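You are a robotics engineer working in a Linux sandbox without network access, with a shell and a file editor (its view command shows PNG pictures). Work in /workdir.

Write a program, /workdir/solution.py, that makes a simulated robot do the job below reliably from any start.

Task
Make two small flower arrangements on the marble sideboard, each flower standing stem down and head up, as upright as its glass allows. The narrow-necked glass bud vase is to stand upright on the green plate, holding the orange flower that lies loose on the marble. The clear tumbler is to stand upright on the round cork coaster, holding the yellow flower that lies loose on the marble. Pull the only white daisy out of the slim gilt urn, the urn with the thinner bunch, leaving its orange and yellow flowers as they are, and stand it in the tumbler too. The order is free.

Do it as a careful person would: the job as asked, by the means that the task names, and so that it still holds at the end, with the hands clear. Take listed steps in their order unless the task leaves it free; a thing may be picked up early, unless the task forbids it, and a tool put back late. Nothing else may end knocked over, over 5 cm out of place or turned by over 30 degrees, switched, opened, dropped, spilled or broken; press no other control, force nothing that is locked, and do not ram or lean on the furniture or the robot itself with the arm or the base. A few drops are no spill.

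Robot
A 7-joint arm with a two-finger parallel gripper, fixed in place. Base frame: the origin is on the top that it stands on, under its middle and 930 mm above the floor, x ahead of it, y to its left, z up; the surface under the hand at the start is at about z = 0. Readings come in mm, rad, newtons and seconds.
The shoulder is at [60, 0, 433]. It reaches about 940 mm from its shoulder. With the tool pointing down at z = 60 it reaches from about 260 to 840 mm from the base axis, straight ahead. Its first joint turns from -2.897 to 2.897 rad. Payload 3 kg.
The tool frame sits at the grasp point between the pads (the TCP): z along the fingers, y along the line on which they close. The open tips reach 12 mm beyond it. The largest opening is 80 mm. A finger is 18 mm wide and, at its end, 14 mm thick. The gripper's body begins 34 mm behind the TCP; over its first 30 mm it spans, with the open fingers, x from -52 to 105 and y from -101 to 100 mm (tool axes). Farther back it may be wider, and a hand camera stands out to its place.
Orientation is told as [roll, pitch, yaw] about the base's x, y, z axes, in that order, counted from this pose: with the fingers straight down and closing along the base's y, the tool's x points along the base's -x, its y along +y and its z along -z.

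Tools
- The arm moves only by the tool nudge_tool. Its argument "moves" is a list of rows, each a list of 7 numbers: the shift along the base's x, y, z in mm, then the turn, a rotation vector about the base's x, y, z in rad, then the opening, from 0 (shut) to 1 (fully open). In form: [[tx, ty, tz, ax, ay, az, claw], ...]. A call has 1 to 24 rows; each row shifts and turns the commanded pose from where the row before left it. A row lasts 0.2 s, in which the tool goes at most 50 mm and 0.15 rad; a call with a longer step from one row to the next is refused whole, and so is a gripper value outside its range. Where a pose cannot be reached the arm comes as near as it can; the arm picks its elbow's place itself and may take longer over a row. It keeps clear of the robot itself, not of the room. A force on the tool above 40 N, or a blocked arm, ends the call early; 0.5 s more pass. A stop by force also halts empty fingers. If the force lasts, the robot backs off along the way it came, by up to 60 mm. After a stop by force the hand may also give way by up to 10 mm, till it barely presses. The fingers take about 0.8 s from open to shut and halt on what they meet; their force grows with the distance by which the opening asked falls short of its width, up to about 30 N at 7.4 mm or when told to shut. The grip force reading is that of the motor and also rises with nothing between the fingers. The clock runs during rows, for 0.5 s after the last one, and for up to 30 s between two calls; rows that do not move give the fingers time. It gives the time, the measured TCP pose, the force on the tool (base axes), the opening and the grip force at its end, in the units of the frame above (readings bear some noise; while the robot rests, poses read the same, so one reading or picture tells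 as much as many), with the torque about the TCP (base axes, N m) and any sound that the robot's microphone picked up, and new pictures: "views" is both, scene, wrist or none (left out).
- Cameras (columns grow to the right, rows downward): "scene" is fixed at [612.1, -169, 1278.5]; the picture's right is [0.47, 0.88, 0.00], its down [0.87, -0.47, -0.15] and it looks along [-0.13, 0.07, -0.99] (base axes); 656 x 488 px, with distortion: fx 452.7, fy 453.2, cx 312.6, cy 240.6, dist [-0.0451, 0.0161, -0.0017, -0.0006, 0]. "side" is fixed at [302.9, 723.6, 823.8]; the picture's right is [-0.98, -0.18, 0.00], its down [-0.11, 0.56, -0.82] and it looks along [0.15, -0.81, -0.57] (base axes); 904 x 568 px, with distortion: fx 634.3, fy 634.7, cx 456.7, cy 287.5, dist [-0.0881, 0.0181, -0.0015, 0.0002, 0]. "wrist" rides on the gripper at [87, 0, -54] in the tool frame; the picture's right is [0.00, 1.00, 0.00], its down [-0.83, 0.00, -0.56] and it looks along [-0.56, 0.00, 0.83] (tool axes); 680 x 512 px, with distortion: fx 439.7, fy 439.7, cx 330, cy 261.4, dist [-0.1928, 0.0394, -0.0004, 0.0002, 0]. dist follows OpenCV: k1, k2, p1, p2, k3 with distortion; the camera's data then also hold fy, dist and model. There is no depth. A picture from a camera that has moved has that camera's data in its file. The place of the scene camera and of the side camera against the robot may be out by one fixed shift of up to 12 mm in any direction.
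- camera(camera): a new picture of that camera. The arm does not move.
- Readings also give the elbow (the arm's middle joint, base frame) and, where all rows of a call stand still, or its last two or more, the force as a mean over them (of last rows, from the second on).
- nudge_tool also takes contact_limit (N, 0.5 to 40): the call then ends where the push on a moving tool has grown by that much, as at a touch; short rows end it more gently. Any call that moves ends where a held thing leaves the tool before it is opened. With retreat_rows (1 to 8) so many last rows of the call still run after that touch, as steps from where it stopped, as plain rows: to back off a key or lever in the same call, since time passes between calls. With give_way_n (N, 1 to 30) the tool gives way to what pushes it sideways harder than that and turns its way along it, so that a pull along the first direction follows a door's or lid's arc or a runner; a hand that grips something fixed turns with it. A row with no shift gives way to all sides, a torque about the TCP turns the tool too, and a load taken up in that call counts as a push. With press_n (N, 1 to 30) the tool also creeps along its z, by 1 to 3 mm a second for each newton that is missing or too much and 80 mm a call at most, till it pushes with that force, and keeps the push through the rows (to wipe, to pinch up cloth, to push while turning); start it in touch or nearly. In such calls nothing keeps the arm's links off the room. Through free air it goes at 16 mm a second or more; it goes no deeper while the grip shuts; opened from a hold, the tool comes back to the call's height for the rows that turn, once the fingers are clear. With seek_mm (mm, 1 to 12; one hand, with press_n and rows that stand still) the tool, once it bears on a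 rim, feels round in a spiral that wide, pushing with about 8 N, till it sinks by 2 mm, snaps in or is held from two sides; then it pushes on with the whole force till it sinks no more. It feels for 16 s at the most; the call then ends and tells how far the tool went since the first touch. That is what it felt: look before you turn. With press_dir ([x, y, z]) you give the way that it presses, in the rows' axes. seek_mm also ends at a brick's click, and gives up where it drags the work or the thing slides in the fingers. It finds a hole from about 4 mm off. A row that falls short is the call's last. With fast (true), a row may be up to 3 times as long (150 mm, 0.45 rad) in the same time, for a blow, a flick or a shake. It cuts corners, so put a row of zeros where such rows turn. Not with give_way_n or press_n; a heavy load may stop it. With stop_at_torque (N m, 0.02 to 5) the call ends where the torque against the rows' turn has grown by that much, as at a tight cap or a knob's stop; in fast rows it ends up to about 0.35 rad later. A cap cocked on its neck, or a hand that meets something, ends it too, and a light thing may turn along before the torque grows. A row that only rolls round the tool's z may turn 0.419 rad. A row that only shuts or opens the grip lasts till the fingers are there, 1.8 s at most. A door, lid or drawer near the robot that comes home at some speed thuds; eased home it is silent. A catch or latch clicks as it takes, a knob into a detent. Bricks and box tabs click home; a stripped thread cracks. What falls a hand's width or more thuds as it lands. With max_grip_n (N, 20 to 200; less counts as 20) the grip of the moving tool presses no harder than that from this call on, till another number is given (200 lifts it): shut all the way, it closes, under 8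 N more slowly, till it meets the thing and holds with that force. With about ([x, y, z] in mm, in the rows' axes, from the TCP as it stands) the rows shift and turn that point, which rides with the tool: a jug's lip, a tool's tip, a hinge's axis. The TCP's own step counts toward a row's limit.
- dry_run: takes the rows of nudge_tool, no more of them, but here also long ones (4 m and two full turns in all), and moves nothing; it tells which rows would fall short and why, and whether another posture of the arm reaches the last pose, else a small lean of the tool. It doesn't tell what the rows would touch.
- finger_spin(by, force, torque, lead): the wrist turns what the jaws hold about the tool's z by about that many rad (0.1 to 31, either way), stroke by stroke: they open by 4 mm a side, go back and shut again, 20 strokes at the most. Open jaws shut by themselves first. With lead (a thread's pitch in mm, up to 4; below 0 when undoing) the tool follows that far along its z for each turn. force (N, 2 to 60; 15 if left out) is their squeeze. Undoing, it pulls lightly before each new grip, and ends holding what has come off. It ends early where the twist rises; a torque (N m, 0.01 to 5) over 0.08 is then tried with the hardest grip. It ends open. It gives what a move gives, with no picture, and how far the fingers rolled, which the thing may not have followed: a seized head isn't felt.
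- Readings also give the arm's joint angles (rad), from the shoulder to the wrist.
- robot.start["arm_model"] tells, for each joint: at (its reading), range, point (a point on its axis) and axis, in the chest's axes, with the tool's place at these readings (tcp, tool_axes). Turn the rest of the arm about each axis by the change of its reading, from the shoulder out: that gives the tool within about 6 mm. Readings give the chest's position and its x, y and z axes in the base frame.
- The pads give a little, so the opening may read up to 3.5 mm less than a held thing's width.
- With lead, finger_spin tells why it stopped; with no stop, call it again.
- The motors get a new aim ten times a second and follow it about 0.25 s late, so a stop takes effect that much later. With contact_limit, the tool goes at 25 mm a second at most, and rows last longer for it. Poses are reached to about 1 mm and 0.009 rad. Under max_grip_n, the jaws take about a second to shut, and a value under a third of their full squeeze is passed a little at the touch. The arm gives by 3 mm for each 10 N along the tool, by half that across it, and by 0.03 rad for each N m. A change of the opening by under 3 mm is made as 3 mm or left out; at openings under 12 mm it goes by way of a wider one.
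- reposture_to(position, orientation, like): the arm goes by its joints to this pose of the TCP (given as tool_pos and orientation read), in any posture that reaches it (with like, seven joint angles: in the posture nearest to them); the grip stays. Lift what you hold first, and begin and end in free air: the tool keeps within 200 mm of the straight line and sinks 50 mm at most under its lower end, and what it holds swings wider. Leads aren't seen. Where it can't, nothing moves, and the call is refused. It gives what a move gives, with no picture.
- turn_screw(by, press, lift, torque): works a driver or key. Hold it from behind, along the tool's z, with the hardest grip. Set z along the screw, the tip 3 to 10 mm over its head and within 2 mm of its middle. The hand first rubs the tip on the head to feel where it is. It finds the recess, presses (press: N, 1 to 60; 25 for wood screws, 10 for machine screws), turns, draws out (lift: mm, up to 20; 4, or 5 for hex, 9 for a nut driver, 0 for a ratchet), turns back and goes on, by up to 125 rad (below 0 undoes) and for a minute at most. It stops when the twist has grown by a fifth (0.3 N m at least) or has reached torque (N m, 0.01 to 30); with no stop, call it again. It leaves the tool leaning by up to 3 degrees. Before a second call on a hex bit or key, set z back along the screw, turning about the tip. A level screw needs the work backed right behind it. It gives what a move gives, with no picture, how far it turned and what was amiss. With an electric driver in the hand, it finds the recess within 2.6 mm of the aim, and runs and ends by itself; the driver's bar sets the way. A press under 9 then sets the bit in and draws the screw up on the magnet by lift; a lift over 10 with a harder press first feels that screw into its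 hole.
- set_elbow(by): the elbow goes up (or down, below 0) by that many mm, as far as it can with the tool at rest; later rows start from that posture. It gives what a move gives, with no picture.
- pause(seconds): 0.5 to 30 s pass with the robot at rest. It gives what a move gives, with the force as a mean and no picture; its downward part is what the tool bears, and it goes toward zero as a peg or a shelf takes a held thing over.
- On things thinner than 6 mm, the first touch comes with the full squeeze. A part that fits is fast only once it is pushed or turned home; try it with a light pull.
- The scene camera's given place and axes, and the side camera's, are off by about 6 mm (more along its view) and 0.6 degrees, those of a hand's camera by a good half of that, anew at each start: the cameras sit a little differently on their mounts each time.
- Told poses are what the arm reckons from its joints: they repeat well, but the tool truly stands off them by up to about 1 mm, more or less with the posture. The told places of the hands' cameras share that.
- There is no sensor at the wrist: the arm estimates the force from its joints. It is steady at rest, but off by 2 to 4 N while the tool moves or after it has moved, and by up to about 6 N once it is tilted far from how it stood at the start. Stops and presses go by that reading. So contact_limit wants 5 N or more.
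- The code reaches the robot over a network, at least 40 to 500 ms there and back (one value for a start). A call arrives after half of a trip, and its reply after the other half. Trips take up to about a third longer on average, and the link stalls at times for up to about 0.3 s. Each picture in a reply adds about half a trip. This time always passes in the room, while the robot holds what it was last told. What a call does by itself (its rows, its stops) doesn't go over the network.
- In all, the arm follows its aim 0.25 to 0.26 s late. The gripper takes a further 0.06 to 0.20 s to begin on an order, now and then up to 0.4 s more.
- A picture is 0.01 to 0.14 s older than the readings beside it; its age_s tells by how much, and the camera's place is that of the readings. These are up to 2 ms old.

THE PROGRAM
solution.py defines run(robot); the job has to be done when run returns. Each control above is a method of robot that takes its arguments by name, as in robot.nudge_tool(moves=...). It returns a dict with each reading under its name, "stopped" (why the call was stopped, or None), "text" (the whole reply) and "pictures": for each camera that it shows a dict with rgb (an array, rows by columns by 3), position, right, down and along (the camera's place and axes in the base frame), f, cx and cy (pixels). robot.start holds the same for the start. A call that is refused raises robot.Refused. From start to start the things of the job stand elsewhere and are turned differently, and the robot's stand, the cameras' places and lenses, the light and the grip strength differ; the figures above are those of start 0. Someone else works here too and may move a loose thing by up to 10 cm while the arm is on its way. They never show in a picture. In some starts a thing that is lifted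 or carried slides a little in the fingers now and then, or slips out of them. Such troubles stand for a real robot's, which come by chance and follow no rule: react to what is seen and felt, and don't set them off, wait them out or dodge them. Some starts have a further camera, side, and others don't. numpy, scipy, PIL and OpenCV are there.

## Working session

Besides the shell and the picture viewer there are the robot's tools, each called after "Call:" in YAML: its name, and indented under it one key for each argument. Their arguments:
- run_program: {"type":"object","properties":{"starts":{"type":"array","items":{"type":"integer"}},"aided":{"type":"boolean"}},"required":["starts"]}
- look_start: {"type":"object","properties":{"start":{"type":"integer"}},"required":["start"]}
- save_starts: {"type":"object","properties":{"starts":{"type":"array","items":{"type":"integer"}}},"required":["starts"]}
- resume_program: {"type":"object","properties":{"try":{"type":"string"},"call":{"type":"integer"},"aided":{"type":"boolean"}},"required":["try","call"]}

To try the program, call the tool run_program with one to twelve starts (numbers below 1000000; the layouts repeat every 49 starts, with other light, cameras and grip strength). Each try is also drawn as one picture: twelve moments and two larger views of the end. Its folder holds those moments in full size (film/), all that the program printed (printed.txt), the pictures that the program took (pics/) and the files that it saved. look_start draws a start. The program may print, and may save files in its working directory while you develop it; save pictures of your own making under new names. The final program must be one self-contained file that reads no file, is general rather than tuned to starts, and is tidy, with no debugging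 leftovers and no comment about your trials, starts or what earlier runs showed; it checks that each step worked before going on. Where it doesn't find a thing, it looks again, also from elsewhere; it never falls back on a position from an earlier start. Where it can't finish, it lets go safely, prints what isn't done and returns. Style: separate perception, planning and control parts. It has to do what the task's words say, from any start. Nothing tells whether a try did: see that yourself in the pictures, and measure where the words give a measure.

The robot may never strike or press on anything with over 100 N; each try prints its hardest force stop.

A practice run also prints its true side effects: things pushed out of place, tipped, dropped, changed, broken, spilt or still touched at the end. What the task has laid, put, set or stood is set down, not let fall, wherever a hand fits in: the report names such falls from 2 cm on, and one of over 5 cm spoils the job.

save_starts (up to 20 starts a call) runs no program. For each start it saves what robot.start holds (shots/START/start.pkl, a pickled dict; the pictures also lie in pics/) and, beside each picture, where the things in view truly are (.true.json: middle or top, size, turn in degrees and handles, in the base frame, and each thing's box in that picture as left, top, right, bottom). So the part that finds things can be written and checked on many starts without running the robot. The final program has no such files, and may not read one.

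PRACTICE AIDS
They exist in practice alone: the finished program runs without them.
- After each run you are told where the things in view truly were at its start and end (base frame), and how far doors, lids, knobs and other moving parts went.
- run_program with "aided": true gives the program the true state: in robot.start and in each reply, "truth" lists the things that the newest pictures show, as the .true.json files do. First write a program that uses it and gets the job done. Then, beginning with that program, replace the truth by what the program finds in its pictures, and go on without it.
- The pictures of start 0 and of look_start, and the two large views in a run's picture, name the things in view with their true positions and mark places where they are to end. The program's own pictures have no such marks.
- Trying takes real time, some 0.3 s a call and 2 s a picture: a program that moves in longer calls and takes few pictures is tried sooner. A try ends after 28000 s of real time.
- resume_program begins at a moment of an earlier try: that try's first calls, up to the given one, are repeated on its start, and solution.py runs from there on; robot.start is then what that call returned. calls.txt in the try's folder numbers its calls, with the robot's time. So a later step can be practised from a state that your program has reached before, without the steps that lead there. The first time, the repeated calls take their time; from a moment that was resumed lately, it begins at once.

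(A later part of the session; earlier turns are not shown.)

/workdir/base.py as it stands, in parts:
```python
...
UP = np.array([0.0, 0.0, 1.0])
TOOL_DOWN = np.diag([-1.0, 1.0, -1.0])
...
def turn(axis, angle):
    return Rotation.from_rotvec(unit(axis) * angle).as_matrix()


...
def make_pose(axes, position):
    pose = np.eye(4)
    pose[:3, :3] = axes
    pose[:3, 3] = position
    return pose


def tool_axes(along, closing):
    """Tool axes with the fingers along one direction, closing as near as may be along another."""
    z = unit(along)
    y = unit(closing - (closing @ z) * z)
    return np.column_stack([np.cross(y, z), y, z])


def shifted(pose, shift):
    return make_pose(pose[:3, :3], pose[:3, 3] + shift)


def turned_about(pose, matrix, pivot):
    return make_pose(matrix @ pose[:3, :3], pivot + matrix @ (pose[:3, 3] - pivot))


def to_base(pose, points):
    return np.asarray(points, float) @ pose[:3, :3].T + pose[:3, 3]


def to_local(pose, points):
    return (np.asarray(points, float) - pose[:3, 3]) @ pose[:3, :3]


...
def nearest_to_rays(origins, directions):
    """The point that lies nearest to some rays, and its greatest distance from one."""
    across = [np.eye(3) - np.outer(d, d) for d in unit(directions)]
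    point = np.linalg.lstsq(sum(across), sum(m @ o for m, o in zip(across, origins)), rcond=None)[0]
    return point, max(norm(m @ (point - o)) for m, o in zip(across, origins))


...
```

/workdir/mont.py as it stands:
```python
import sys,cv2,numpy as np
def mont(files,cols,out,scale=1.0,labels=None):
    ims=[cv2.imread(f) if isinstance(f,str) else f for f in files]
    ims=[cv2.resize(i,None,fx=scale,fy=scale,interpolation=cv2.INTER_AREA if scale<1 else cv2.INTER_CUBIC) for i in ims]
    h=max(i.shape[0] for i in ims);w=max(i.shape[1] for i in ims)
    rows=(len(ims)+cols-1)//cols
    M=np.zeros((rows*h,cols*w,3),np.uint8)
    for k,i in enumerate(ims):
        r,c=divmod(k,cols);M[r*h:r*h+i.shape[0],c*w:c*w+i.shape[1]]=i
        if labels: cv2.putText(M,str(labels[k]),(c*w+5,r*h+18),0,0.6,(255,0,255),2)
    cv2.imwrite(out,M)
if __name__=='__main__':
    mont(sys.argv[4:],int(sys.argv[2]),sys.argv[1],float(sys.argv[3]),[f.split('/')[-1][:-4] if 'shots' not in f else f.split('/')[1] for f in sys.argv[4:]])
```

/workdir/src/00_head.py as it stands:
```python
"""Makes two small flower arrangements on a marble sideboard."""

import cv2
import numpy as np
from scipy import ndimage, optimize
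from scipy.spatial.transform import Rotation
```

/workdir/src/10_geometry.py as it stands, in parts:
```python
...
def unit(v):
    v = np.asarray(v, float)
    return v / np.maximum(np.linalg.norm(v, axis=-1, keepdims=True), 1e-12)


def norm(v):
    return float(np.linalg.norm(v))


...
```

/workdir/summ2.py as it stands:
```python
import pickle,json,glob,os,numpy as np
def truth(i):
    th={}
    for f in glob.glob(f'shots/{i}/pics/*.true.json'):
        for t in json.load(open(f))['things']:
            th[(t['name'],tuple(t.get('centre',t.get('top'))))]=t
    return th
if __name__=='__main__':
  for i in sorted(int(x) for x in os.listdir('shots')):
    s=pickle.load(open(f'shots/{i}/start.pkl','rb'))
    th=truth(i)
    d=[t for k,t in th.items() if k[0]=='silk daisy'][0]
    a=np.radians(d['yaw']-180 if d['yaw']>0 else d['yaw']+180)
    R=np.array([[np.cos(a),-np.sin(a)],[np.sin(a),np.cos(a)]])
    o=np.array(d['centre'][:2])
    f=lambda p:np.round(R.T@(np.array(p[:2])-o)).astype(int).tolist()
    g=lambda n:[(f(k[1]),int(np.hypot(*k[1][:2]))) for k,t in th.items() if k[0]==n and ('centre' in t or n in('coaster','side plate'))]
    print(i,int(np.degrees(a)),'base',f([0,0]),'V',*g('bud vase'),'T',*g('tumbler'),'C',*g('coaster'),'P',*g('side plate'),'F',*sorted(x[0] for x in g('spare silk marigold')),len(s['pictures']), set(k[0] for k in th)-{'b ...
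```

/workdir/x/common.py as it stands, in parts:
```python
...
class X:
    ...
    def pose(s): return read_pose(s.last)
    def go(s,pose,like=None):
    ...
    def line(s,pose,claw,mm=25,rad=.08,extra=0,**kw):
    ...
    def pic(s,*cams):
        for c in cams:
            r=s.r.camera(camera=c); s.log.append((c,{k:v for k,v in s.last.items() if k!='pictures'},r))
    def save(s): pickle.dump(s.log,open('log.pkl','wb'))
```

View /workdir/v/a.png

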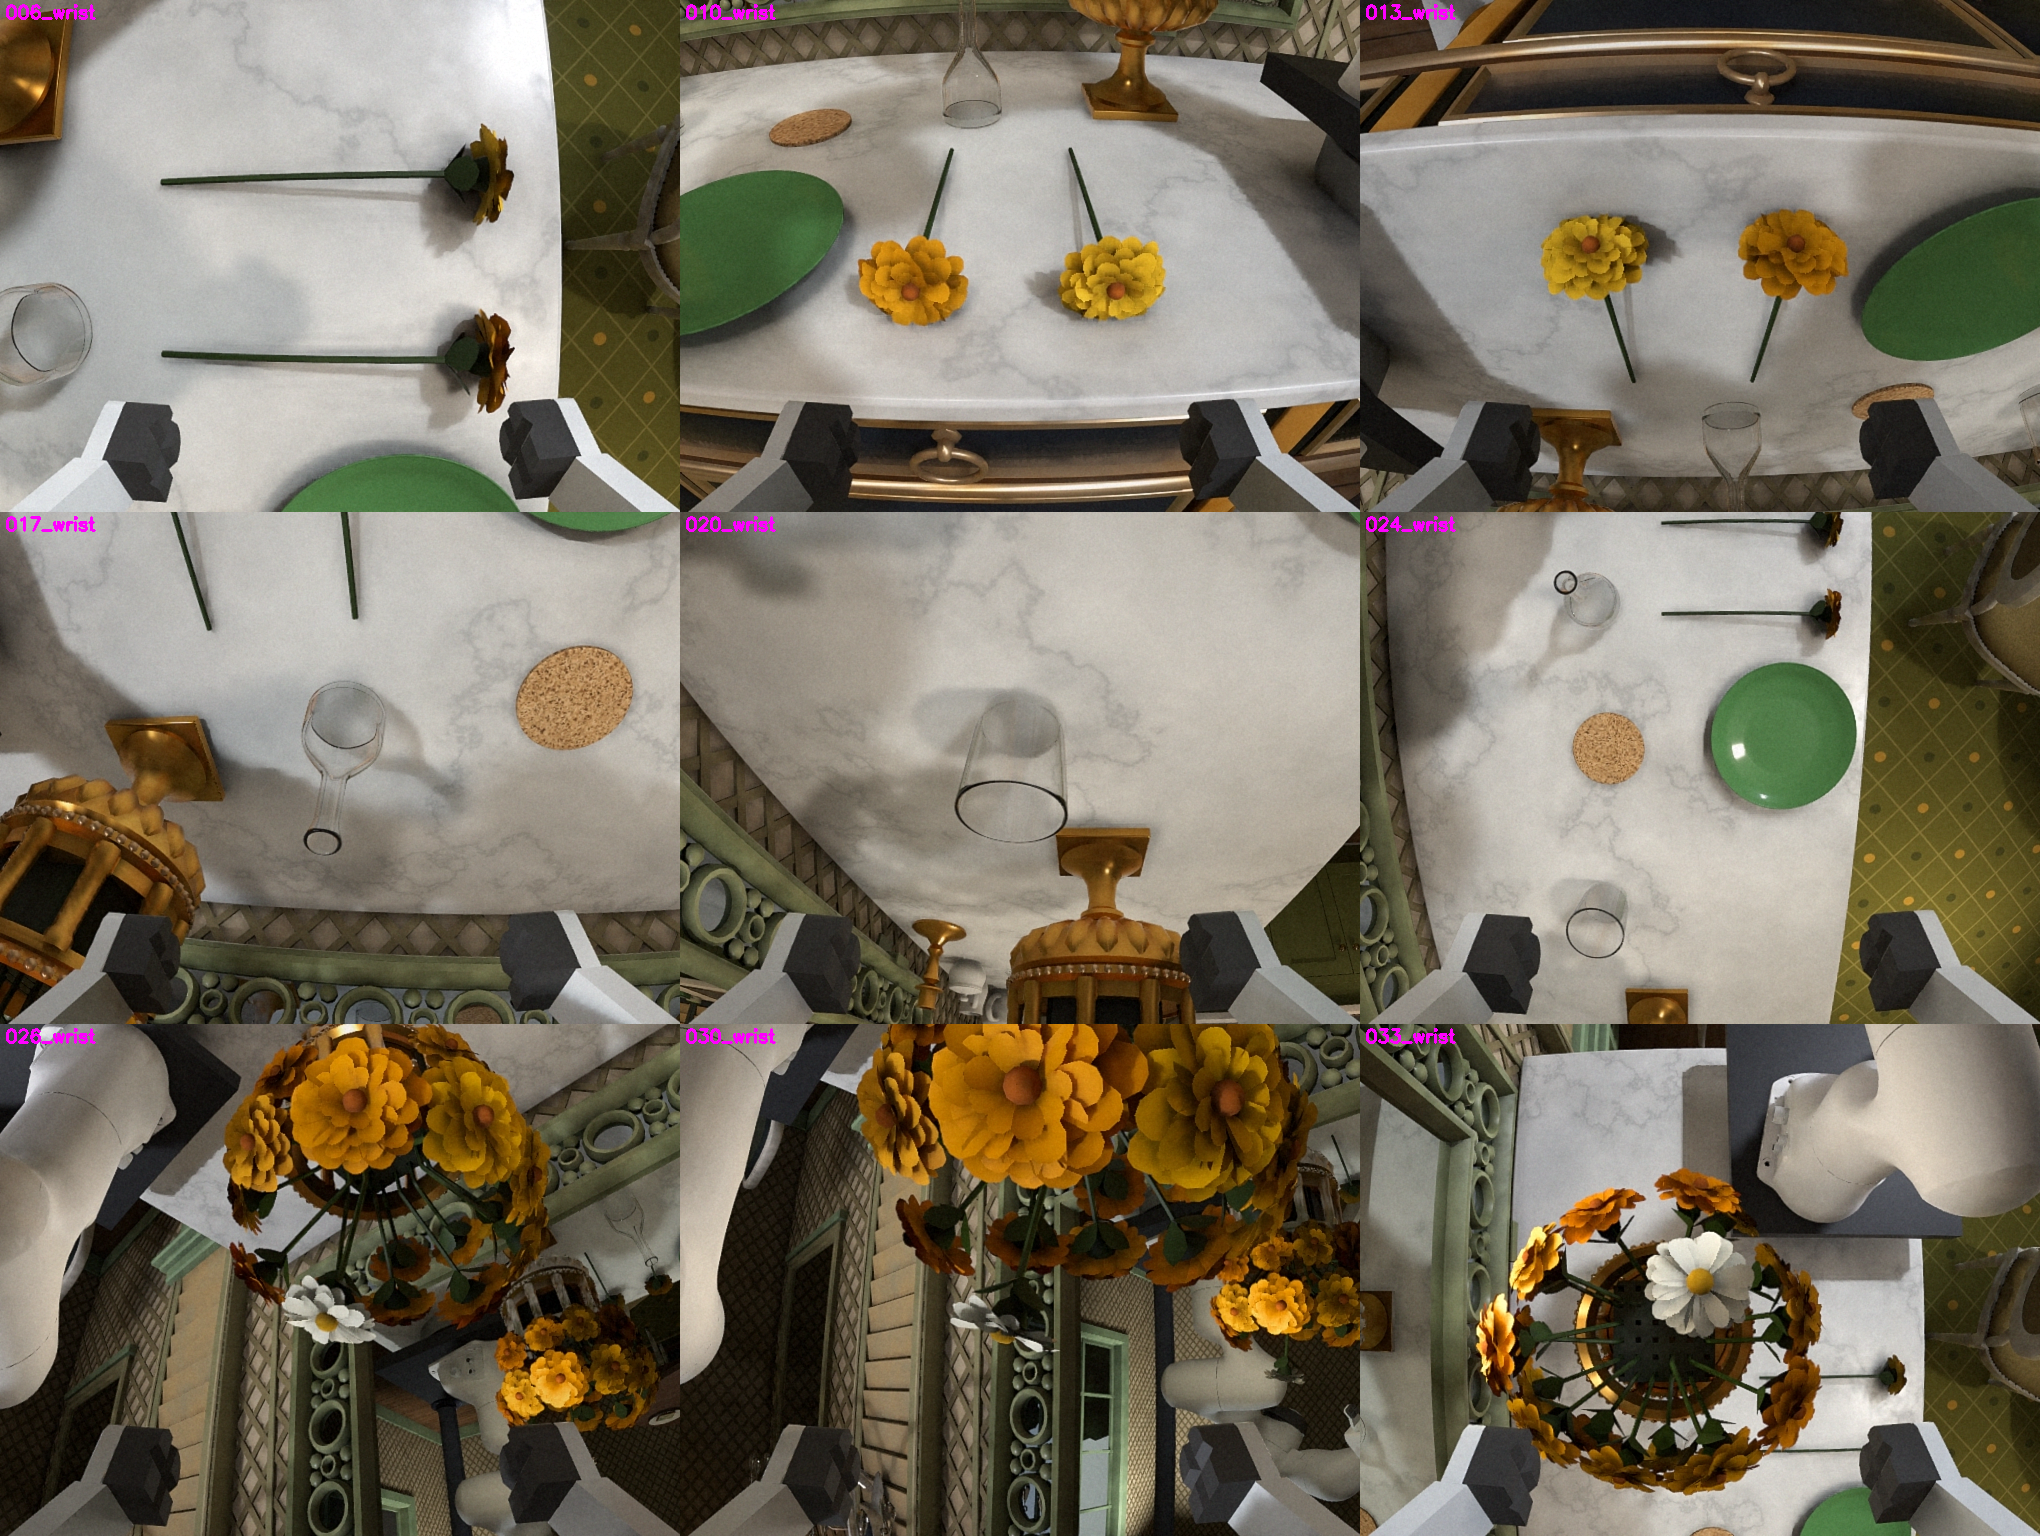

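View /workdir/v/b.png

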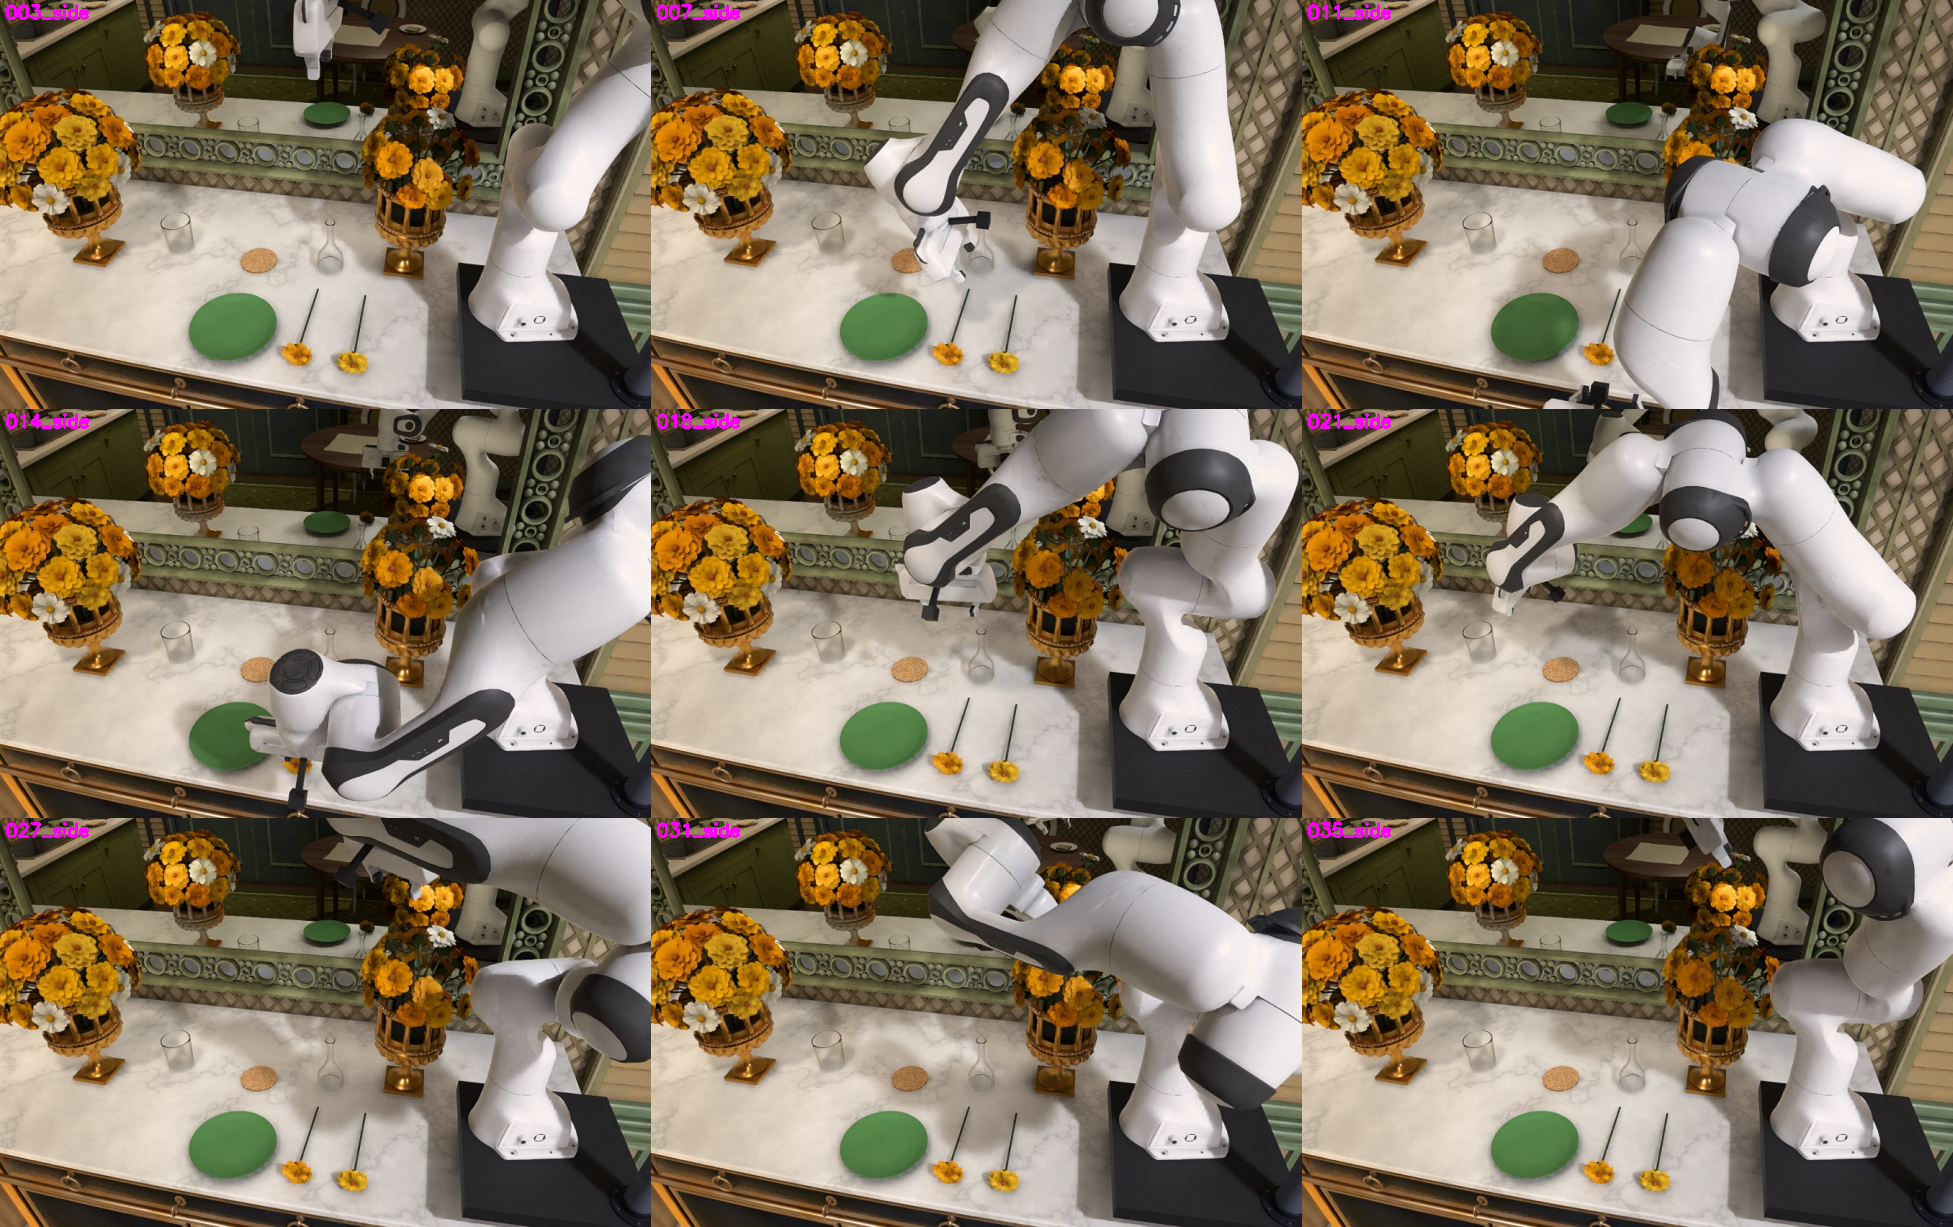

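```bash
cd /workdir; cat > src/20_camera.py <<'E'
# =============================================================================
# Perception: pictures
# =============================================================================

class View:
    """A picture with its camera."""

    def __init__(self, picture):
        self.rgb = np.ascontiguousarray(np.asarray(picture['rgb'])[:, :, :3], np.uint8)
        self.eye = np.array(picture['position'], float)
        self.axes = Rotation.from_matrix(
            np.column_stack([picture['right'], picture['down'], picture['along']])).as_matrix()
        self.focal = np.array([picture['f'], picture.get('fy', picture['f'])], float)
        self.middle = np.array([picture['cx'], picture['cy']], float)
        self.dist = np.array(picture.get('dist', np.zeros(5)), float)
        self.size = np.array(self.rgb.shape[1::-1])

    def distort(self, flat):
        k1, k2, p1, p2, k3 = self.dist
        x, y = flat[..., 0], flat[..., 1]
        r2 = x * x + y * y
        gain = 1 + r2 * (k1 + r2 * (k2 + r2 * k3))
        return np.stack([x * gain + 2 * p1 * x * y + p2 * (r2 + 2 * x * x),
                         y * gain + 2 * p2 * x * y + p1 * (r2 + 2 * y * y)], axis=-1)

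    def project(self, points):
        """Pixels (column, row) of points; those behind the camera fall far outside."""
        local = (np.asarray(points, float) - self.eye) @ self.axes
        flat = np.clip(local[..., :2] / np.maximum(local[..., 2:], 1e-3), -3, 3)
        return np.where(local[..., 2:] > 1, self.distort(flat) * self.focal + self.middle, -1e3)

    def rays(self, pixels):
        target = (np.asarray(pixels, float) - self.middle) / self.focal
        flat = target.copy()
        for _ in range(20):
            flat += target - self.distort(flat)
        return unit(np.concatenate([flat, np.ones_like(flat[..., :1])], axis=-1)) @ self.axes.T

    def on_level(self, pixels, z):
        """Where the rays of pixels meet the level plane at height z."""
        rays = self.rays(pixels)
        return self.eye + rays * (z - self.eye[2]) / np.minimum(rays[..., 2:], -1e-3)

    def shows(self, points, border=2):
        pixels = self.project(points)
        return np.all((pixels > border) & (pixels < self.size - 1 - border), axis=-1)

    def mm_per_pixel(self, point):
        return norm(point - self.eye) / self.focal[0]


E
cat src/00_head.py src/10_geometry.py src/20_camera.py src/30_arm.py > base.py
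cat > dev.py <<'E'
import json,cv2,numpy as np
def load(path,View):
    d=json.load(open(path[:-4]+'.json')); d['rgb']=cv2.imread(path)[:,:,::-1]; return View(d)
def crop(path,x0,y0,x1,y1,s,grid=20,gamma=1):
    im=cv2.imread(path)[y0:y1,x0:x1]
    im=(255*(im/255.)**gamma).astype(np.uint8)
    im=cv2.resize(im,None,fx=s,fy=s,interpolation=cv2.INTER_CUBIC)
    for x in range((x0//grid+1)*grid,x1,grid):
        X=int((x-x0+.5)*s);cv2.line(im,(X,0),(X,8),(255,0,255),1);cv2.putText(im,str(x),(X-12,20),0,.35,(255,0,255))
    for y in range((y0//grid+1)*grid,y1,grid):
        Y=int((y-y0+.5)*s);cv2.line(im,(0,Y),(8,Y),(255,0,255),1);cv2.putText(im,str(y),(10,Y+4),0,.35,(255,0,255))
    return im
E
cat > t.py <<'E'
from dev import *
from mont import mont
P='runs/004_start0/pics/'
mont([crop(P+'006_wrist.png',400,100,540,240,5,gamma=.6),crop(P+'030_wrist.png',250,200,390,340,5,gamma=.5),crop(P+'017_wrist.png',255,160,430,345,3.8),crop(P+'026_wrist.png',240,160,410,330,4,gamma=.5),crop(P+'020_wrist.png',250,170,420,340,4),crop(P+'033_wrist.png',230,190,410,370,3.8,gamma=.6)],3,'v/a.png')
E
python3 t.py
```

```text
(no output)
```

View /workdir/v/a.png

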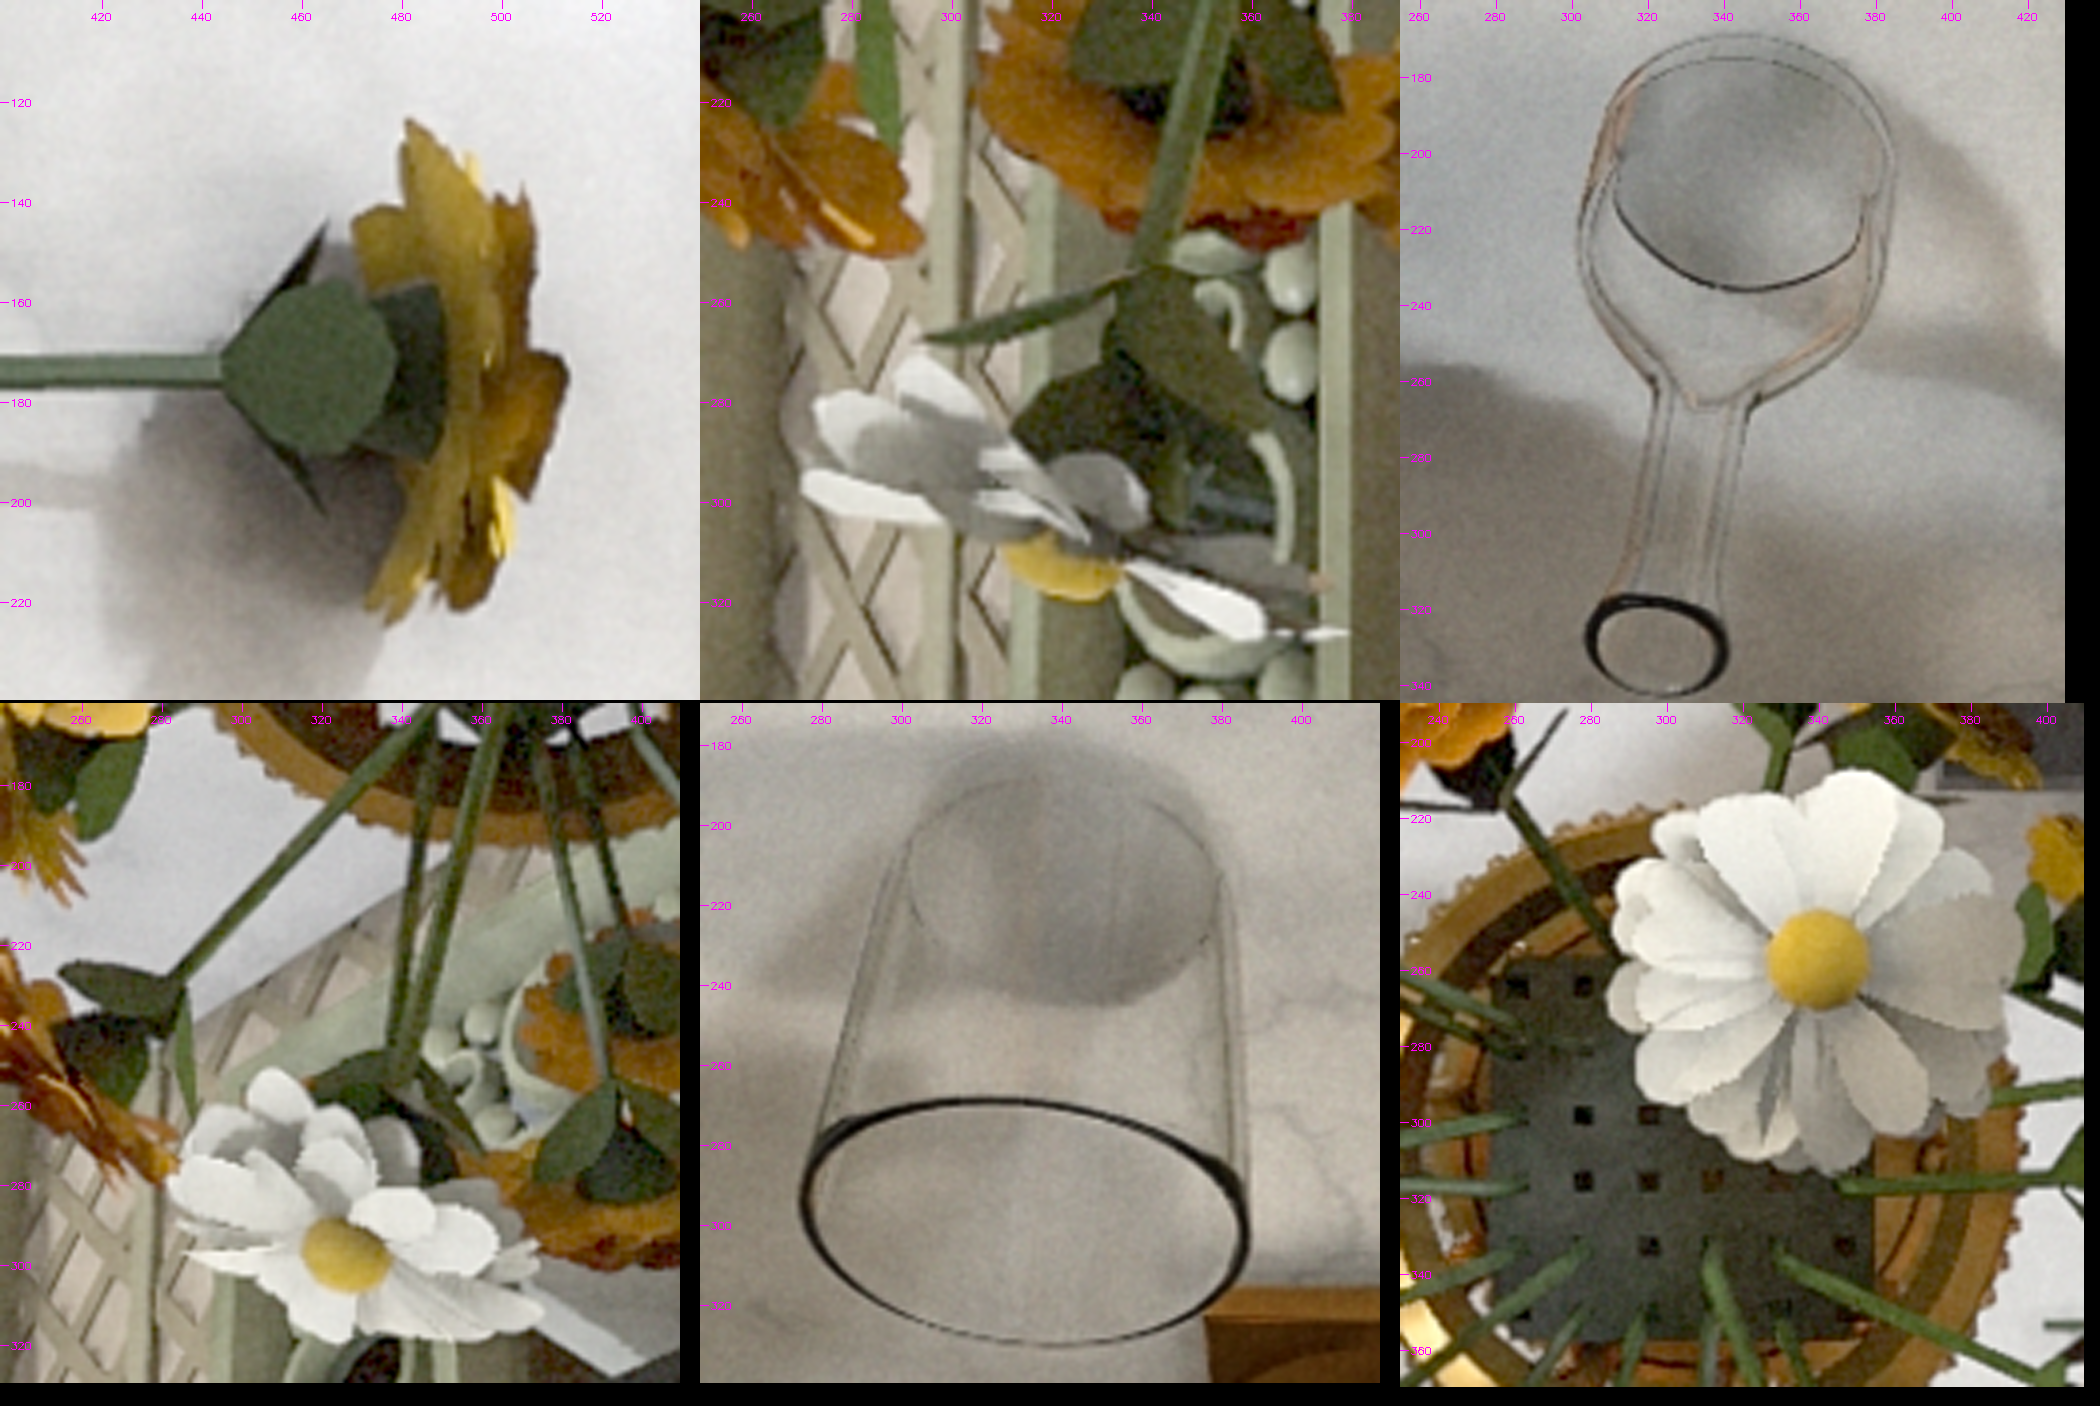

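```bash
cd /workdir; cat > t.py <<'E'
from dev import *
from base import *
np.set_printoptions(precision=1,suppress=True)
P='runs/004_start0/pics/'
V={k:load(P+f'{k:03d}_wrist.png',View) for k in (6,10,13,17,20,24,26,30,33)}
def tri(d): return nearest_to_rays([V[k].eye for k in d],[V[k].rays(p) for k,p in d.items()])
print('disc',tri({30:(322,311),26:(326,297),33:(340,257)}))
print('leaf root',tri({30:(340,254),26:(339,255)}))
# stem planes
def plane(k,a,b): return unit(np.cross(V[k].rays(a),V[k].rays(b)))
n1=plane(30,(340,250),(352,200)); n2=plane(26,(340,250),(362,165)); print(n1*100,n2*100,unit(np.cross(n1,n2))*100)
print('vase rim',V[17].on_level([(303,328),(341.5,331),(322,316),(322,343),(306.5,328),(338,331)],150))
print('tumbler rim',V[20].on_level([(274.5,293),(387.5,302),(277,293),(385,302),(325,268),(338,330.5)],92))
print('tumbler foot',V[20].on_level([(301,212),(380,218)],12))
print('flower',V[6].on_level([(161,182)],3),V[6].on_level([(444,173.5),(444,170),(444,177),(489,174),(481,124),(477,224),(513,175)],21))
print('frog',V[33].on_level([(254,256),(254,356),(354,357),(278,298),(278,315)],230))
print('stand',V[33].on_level([(372,214),(600,214)],100))
print('urn foot', V[17].on_level([(107,210),(203,204),(223,288)],8), V[20].on_level([(376,317),(470,316)],8))
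print('marble edge',V[33].on_level([(160,30),(160,100),(562,218),(562,400)],0), V[24].on_level([(27,100),(60,400),(512,100),(485,400)],0))
print('plate',V[24].on_level([(351,224),(496,222),(424,150),(422,297)],18))
print('coaster',V[24].on_level([(213,236),(285,236),(249,200),(249,272)],6))
E
python3 t.py
```

```text
disc (array([ 236.3, -179.8,  450.7]), 0.8390073024709128)
leaf root (array([ 243.2, -187.4,  417.3]), 0.18266097222527455)
[ 62.7 -74.7  22.2] [ 61.6 -75.   24.2] [-61.5 -64.9 -44.8]
vase rim [[ 454.3 -171.8  150. ]
 [ 479.2 -173.6  150. ]
 [ 468.3 -159.8  150. ]
 [ 465.  -186.4  150. ]
 [ 456.7 -171.7  150. ]
 [ 476.9 -173.7  150. ]]
tumbler rim [[ 891.1 -209.    92. ]
 [ 901.  -129.3   92. ]
 [ 891.1 -207.1   92. ]
 [ 901.  -131.1   92. ]
 [ 861.6 -168.3   92. ]
 [ 943.3 -169.3   92. ]]
tumbler foot [[ 891.1 -201.    12. ]
 [ 899.7 -136.8   12. ]]
flower [[363.5 -78.2   3. ]] [[362.4 114.3  21. ]
 [360.1 114.3  21. ]
 [364.7 114.2  21. ]
 [362.  144.8  21. ]
 [328.2 140.6  21. ]
 [395.1 135.9  21. ]
 [362.1 161.7  21. ]]
frog [[ 222.1 -266.7  230. ]
 [ 329.7 -266.9  230. ]
 [ 330.5 -159.6  230. ]
 [ 267.1 -240.7  230. ]
 [ 285.3 -240.7  230. ]]
stand [[ 156.8 -127.   100. ]
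 [ 152.5  217.7  100. ]]
urn foot [[ 221.7 -168.6    8. ]
 [ 332.5 -166.4    8. ]
 [ 322.3 -275.8    8. ]] [[1062.2 -147.7    8. ]
 [1058.4  -45.     8. ]]
marble edge [[-199.7 -489.4    0. ]
 [ -61.8 -477.2    0. ]
 [ 144.7  209.2    0. ]
 [ 454.3  208.4    0. ]] [[ 458.2 -484.1    0. ]
 [ 942.7 -498.     0. ]
 [ 473.4  208.9   -0. ]
 [ 926.8  207.     0. ]]
plate [[644.9 -11.9  18. ]
 [640.5 187.7  18. ]
 [546.2  83.1  18. ]
 [747.3  89.   18. ]]
coaster [[ 663.  -202.4    6. ]
 [ 663.3 -101.7    6. ]
 [ 613.5 -149.9    6. ]
 [ 714.4 -153.6    6. ]]
```

```bash
cd /workdir; cat > t.py <<'E'
from dev import *
from base import *
from summ2 import truth
import pickle
np.set_printoptions(precision=1,suppress=True,linewidth=200)
# all urn marigolds in the sideboard frame (origin: daisy middle)
S={}
def frame(i):
    th=truth(i);d=[t for k,t in th.items() if k[0]=='silk daisy'][0]
    a=np.radians(d['yaw']-180 if d['yaw']>0 else d['yaw']+180)
    return make_pose(turn(UP,a),[*d['centre'][:2],0])
for i in range(60):
    F=frame(i)
    for k,t in truth(i).items():
        if k[0]=='silk marigold': S[tuple(t['size'])]=(to_local(F,t['centre']),t['foot_top_z'])
for k,v in S.items(): print(k,v)
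# space carving of flower colour from all scene and side pictures
g=np.mgrid[-200:1200:8,-300:400:8,0:560:8].transpose(1,2,3,0).astype(float)
hit=np.zeros(g.shape[:3]);seen=hit.copy();marb=hit.copy()
for i in range(60):
    F=frame(i);s=pickle.load(open(f'shots/{i}/start.pkl','rb'));P=to_base(F,g)
    for c in ('scene','side'):
        v=View(s['pictures'][c]);px=v.project(P);ok=np.all((px>0)&(px<v.size-1),-1)
        hsv=cv2.cvtColor(v.rgb,cv2.COLOR_RGB2HSV);m=(hsv[...,1]<70)&(hsv[...,2]>90)
        u=px[ok].round().astype(int);seen[ok]+=1;marb[ok]+=m[u[:,1],u[:,0]]
np.savez('carve.npz',seen=seen,marb=marb)
r=marb/np.maximum(seen,1)
from mont import mont
ims=[cv2.applyColorMap((np.clip(r[:,:,z//8].T[::-1],0,1)*255).astype(np.uint8),cv2.COLORMAP_JET) for z in (8,80,160,240,280,320,360,400,440,480)]
mont(ims,2,'v/a.png',4,labels=(8,80,160,240,280,320,360,400,440,480))
E
python3 t.py
```

```text
(59.0, 101.0, 208.0) (array([  38.9, -122.3,  288. ]), [183.0, 393.0])
(72.0, 86.0, 203.0) (array([ 91.9, -97.6, 285. ]), [183.0, 388.0])
(80.0, 49.0, 195.0) (array([114.6, -58. , 282. ]), [183.0, 380.0])
(60.0, 89.0, 198.0) (array([-20., -99., 283.]), [183.0, 383.0])
(95.0, 66.0, 209.0) (array([104.7,   8.5, 288. ]), [183.0, 394.0])
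(76.0, 61.0, 194.0) (array([-46., -67., 281.]), [183.0, 379.0])
(51.0, 90.0, 133.0) (array([  82., -116.,  250.]), [183.0, 318.0])
(55.0, 98.0, 210.0) (array([ 83.4,  42.4, 289. ]), [183.0, 395.0])
(48.0, 91.0, 187.0) (array([ 11.3,  56.6, 278. ]), [183.0, 372.0])
(46.0, 89.0, 134.0) (array([ 37.5,  55.9, 251. ]), [184.0, 319.0])
(76.0, 52.0, 133.0) (array([111.7,  18.4, 251. ]), [183.0, 318.0])
(52.0, 81.0, 137.0) (array([-16.3,  51.6, 252. ]), [183.0, 322.0])
(80.0, 40.0, 134.0) (array([113.8, -26.2, 251. ]), [184.0, 319.0])
(73.0, 63.0, 141.0) (array([110.3, -84.9, 254. ]), [183.0, 326.0])
(105.0, 53.0, 205.0) (array([-43.,   2., 287.]), [183.0, 390.0])
(56.0, 86.0, 135.0) (array([ -18.4, -114.6,  251. ]), [183.0, 320.0])
```

View /workdir/v/a.png

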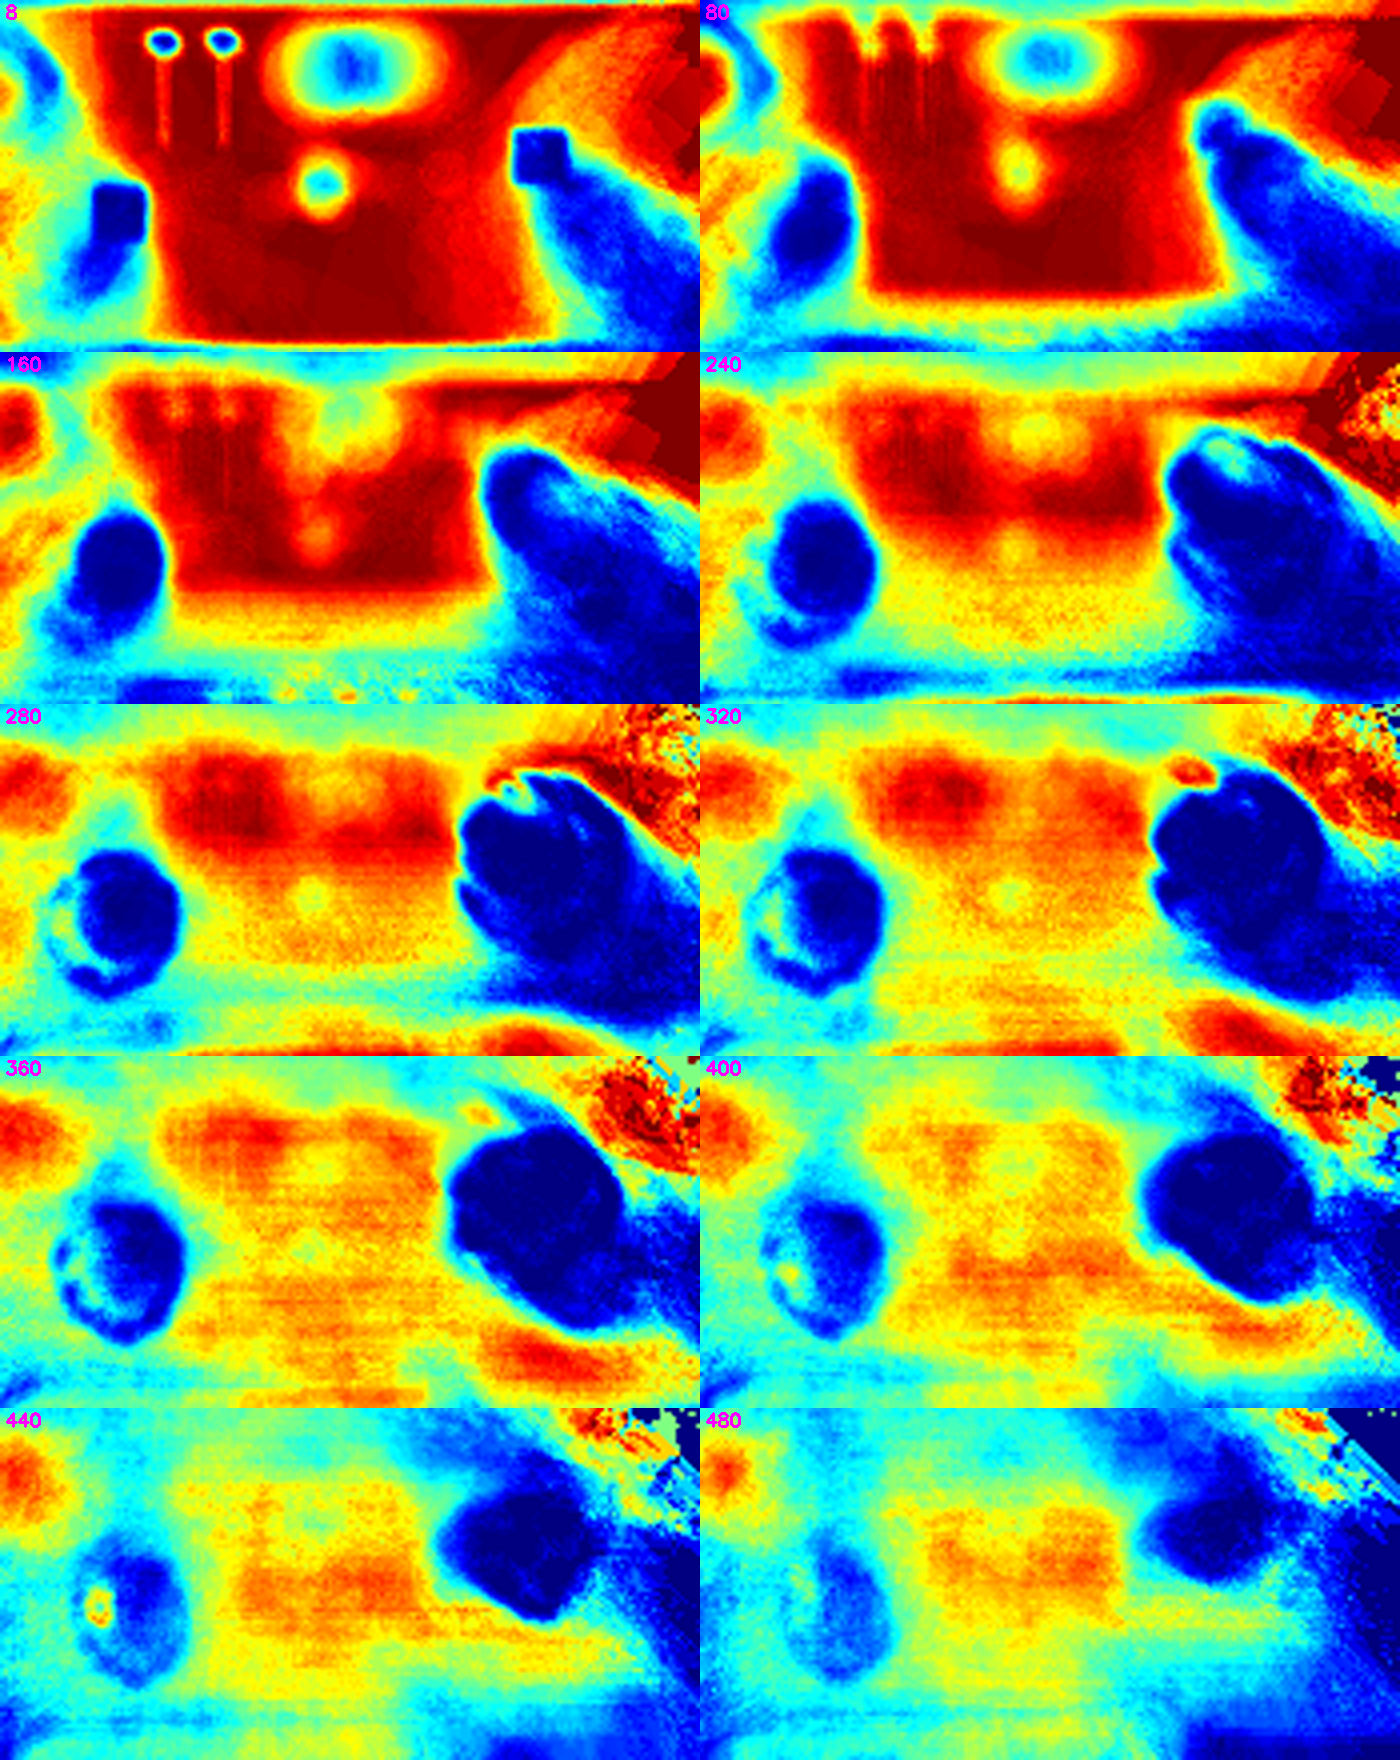

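```bash
cd /workdir; cat > x/e2.py <<'E'
def run(robot):
    x=X(robot); Y=np.array([0,1.,0]); XX=np.array([1.,0,0])
    x.go(make_pose(TOOL_DOWN,[450,0,600]))
    s=View(robot.start['pictures']['side']); c=s.eye+s.axes[:,2]*330+s.axes[:,1]*60
    x.go(make_pose(tool_axes(s.axes[:,1],s.axes[:,0]),c),like=[1,0,0,1.8,0,1.5,0]); x.pic('side','scene')
    x.go(make_pose(tool_axes(s.axes[:,1],s.axes[:,2]),c)); x.pic('side')
    x.line(x.pose(),0.06,extra=5); x.pic('wrist')
    x.go(make_pose(tool_axes(s.axes[:,1],-s.axes[:,0]),c)); x.pic('side')
    x.line(x.pose(),0.3,extra=5); x.pic('side','wrist')
    x.go(make_pose(TOOL_DOWN,[450,100,500]),like=[1,0,-.8,2,0,1.5,0])
    x.line(x.pose(),1,extra=10)
    x.line(shifted(x.pose(),[0,0,-100]),1)
    x.line(shifted(x.pose(),[200,0,-100]),1)
    x.line(shifted(x.pose(),[0,100,0]),1,mm=5)
    x.go(make_pose(tool_axes(unit([.5,1,-.2]),unit([-1,.5,0])),[640,200,330]),like=[0,.5,0,1.8,1.5,1.5,-1]); x.pic('side','scene','wrist')
    x.line(shifted(x.pose(),[0,0,-140]),1); x.pic('side')
    x.line(shifted(x.pose(),[0,0,140]),1,contact_limit=6)
    x.line(turned_about(x.pose(),turn(UP,-.6),x.pose()[:3,3]),1); x.pic('side')
    x.save()
E
cat base.py x/common.py x/e2.py > solution.py
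```

```text
(no output)
```

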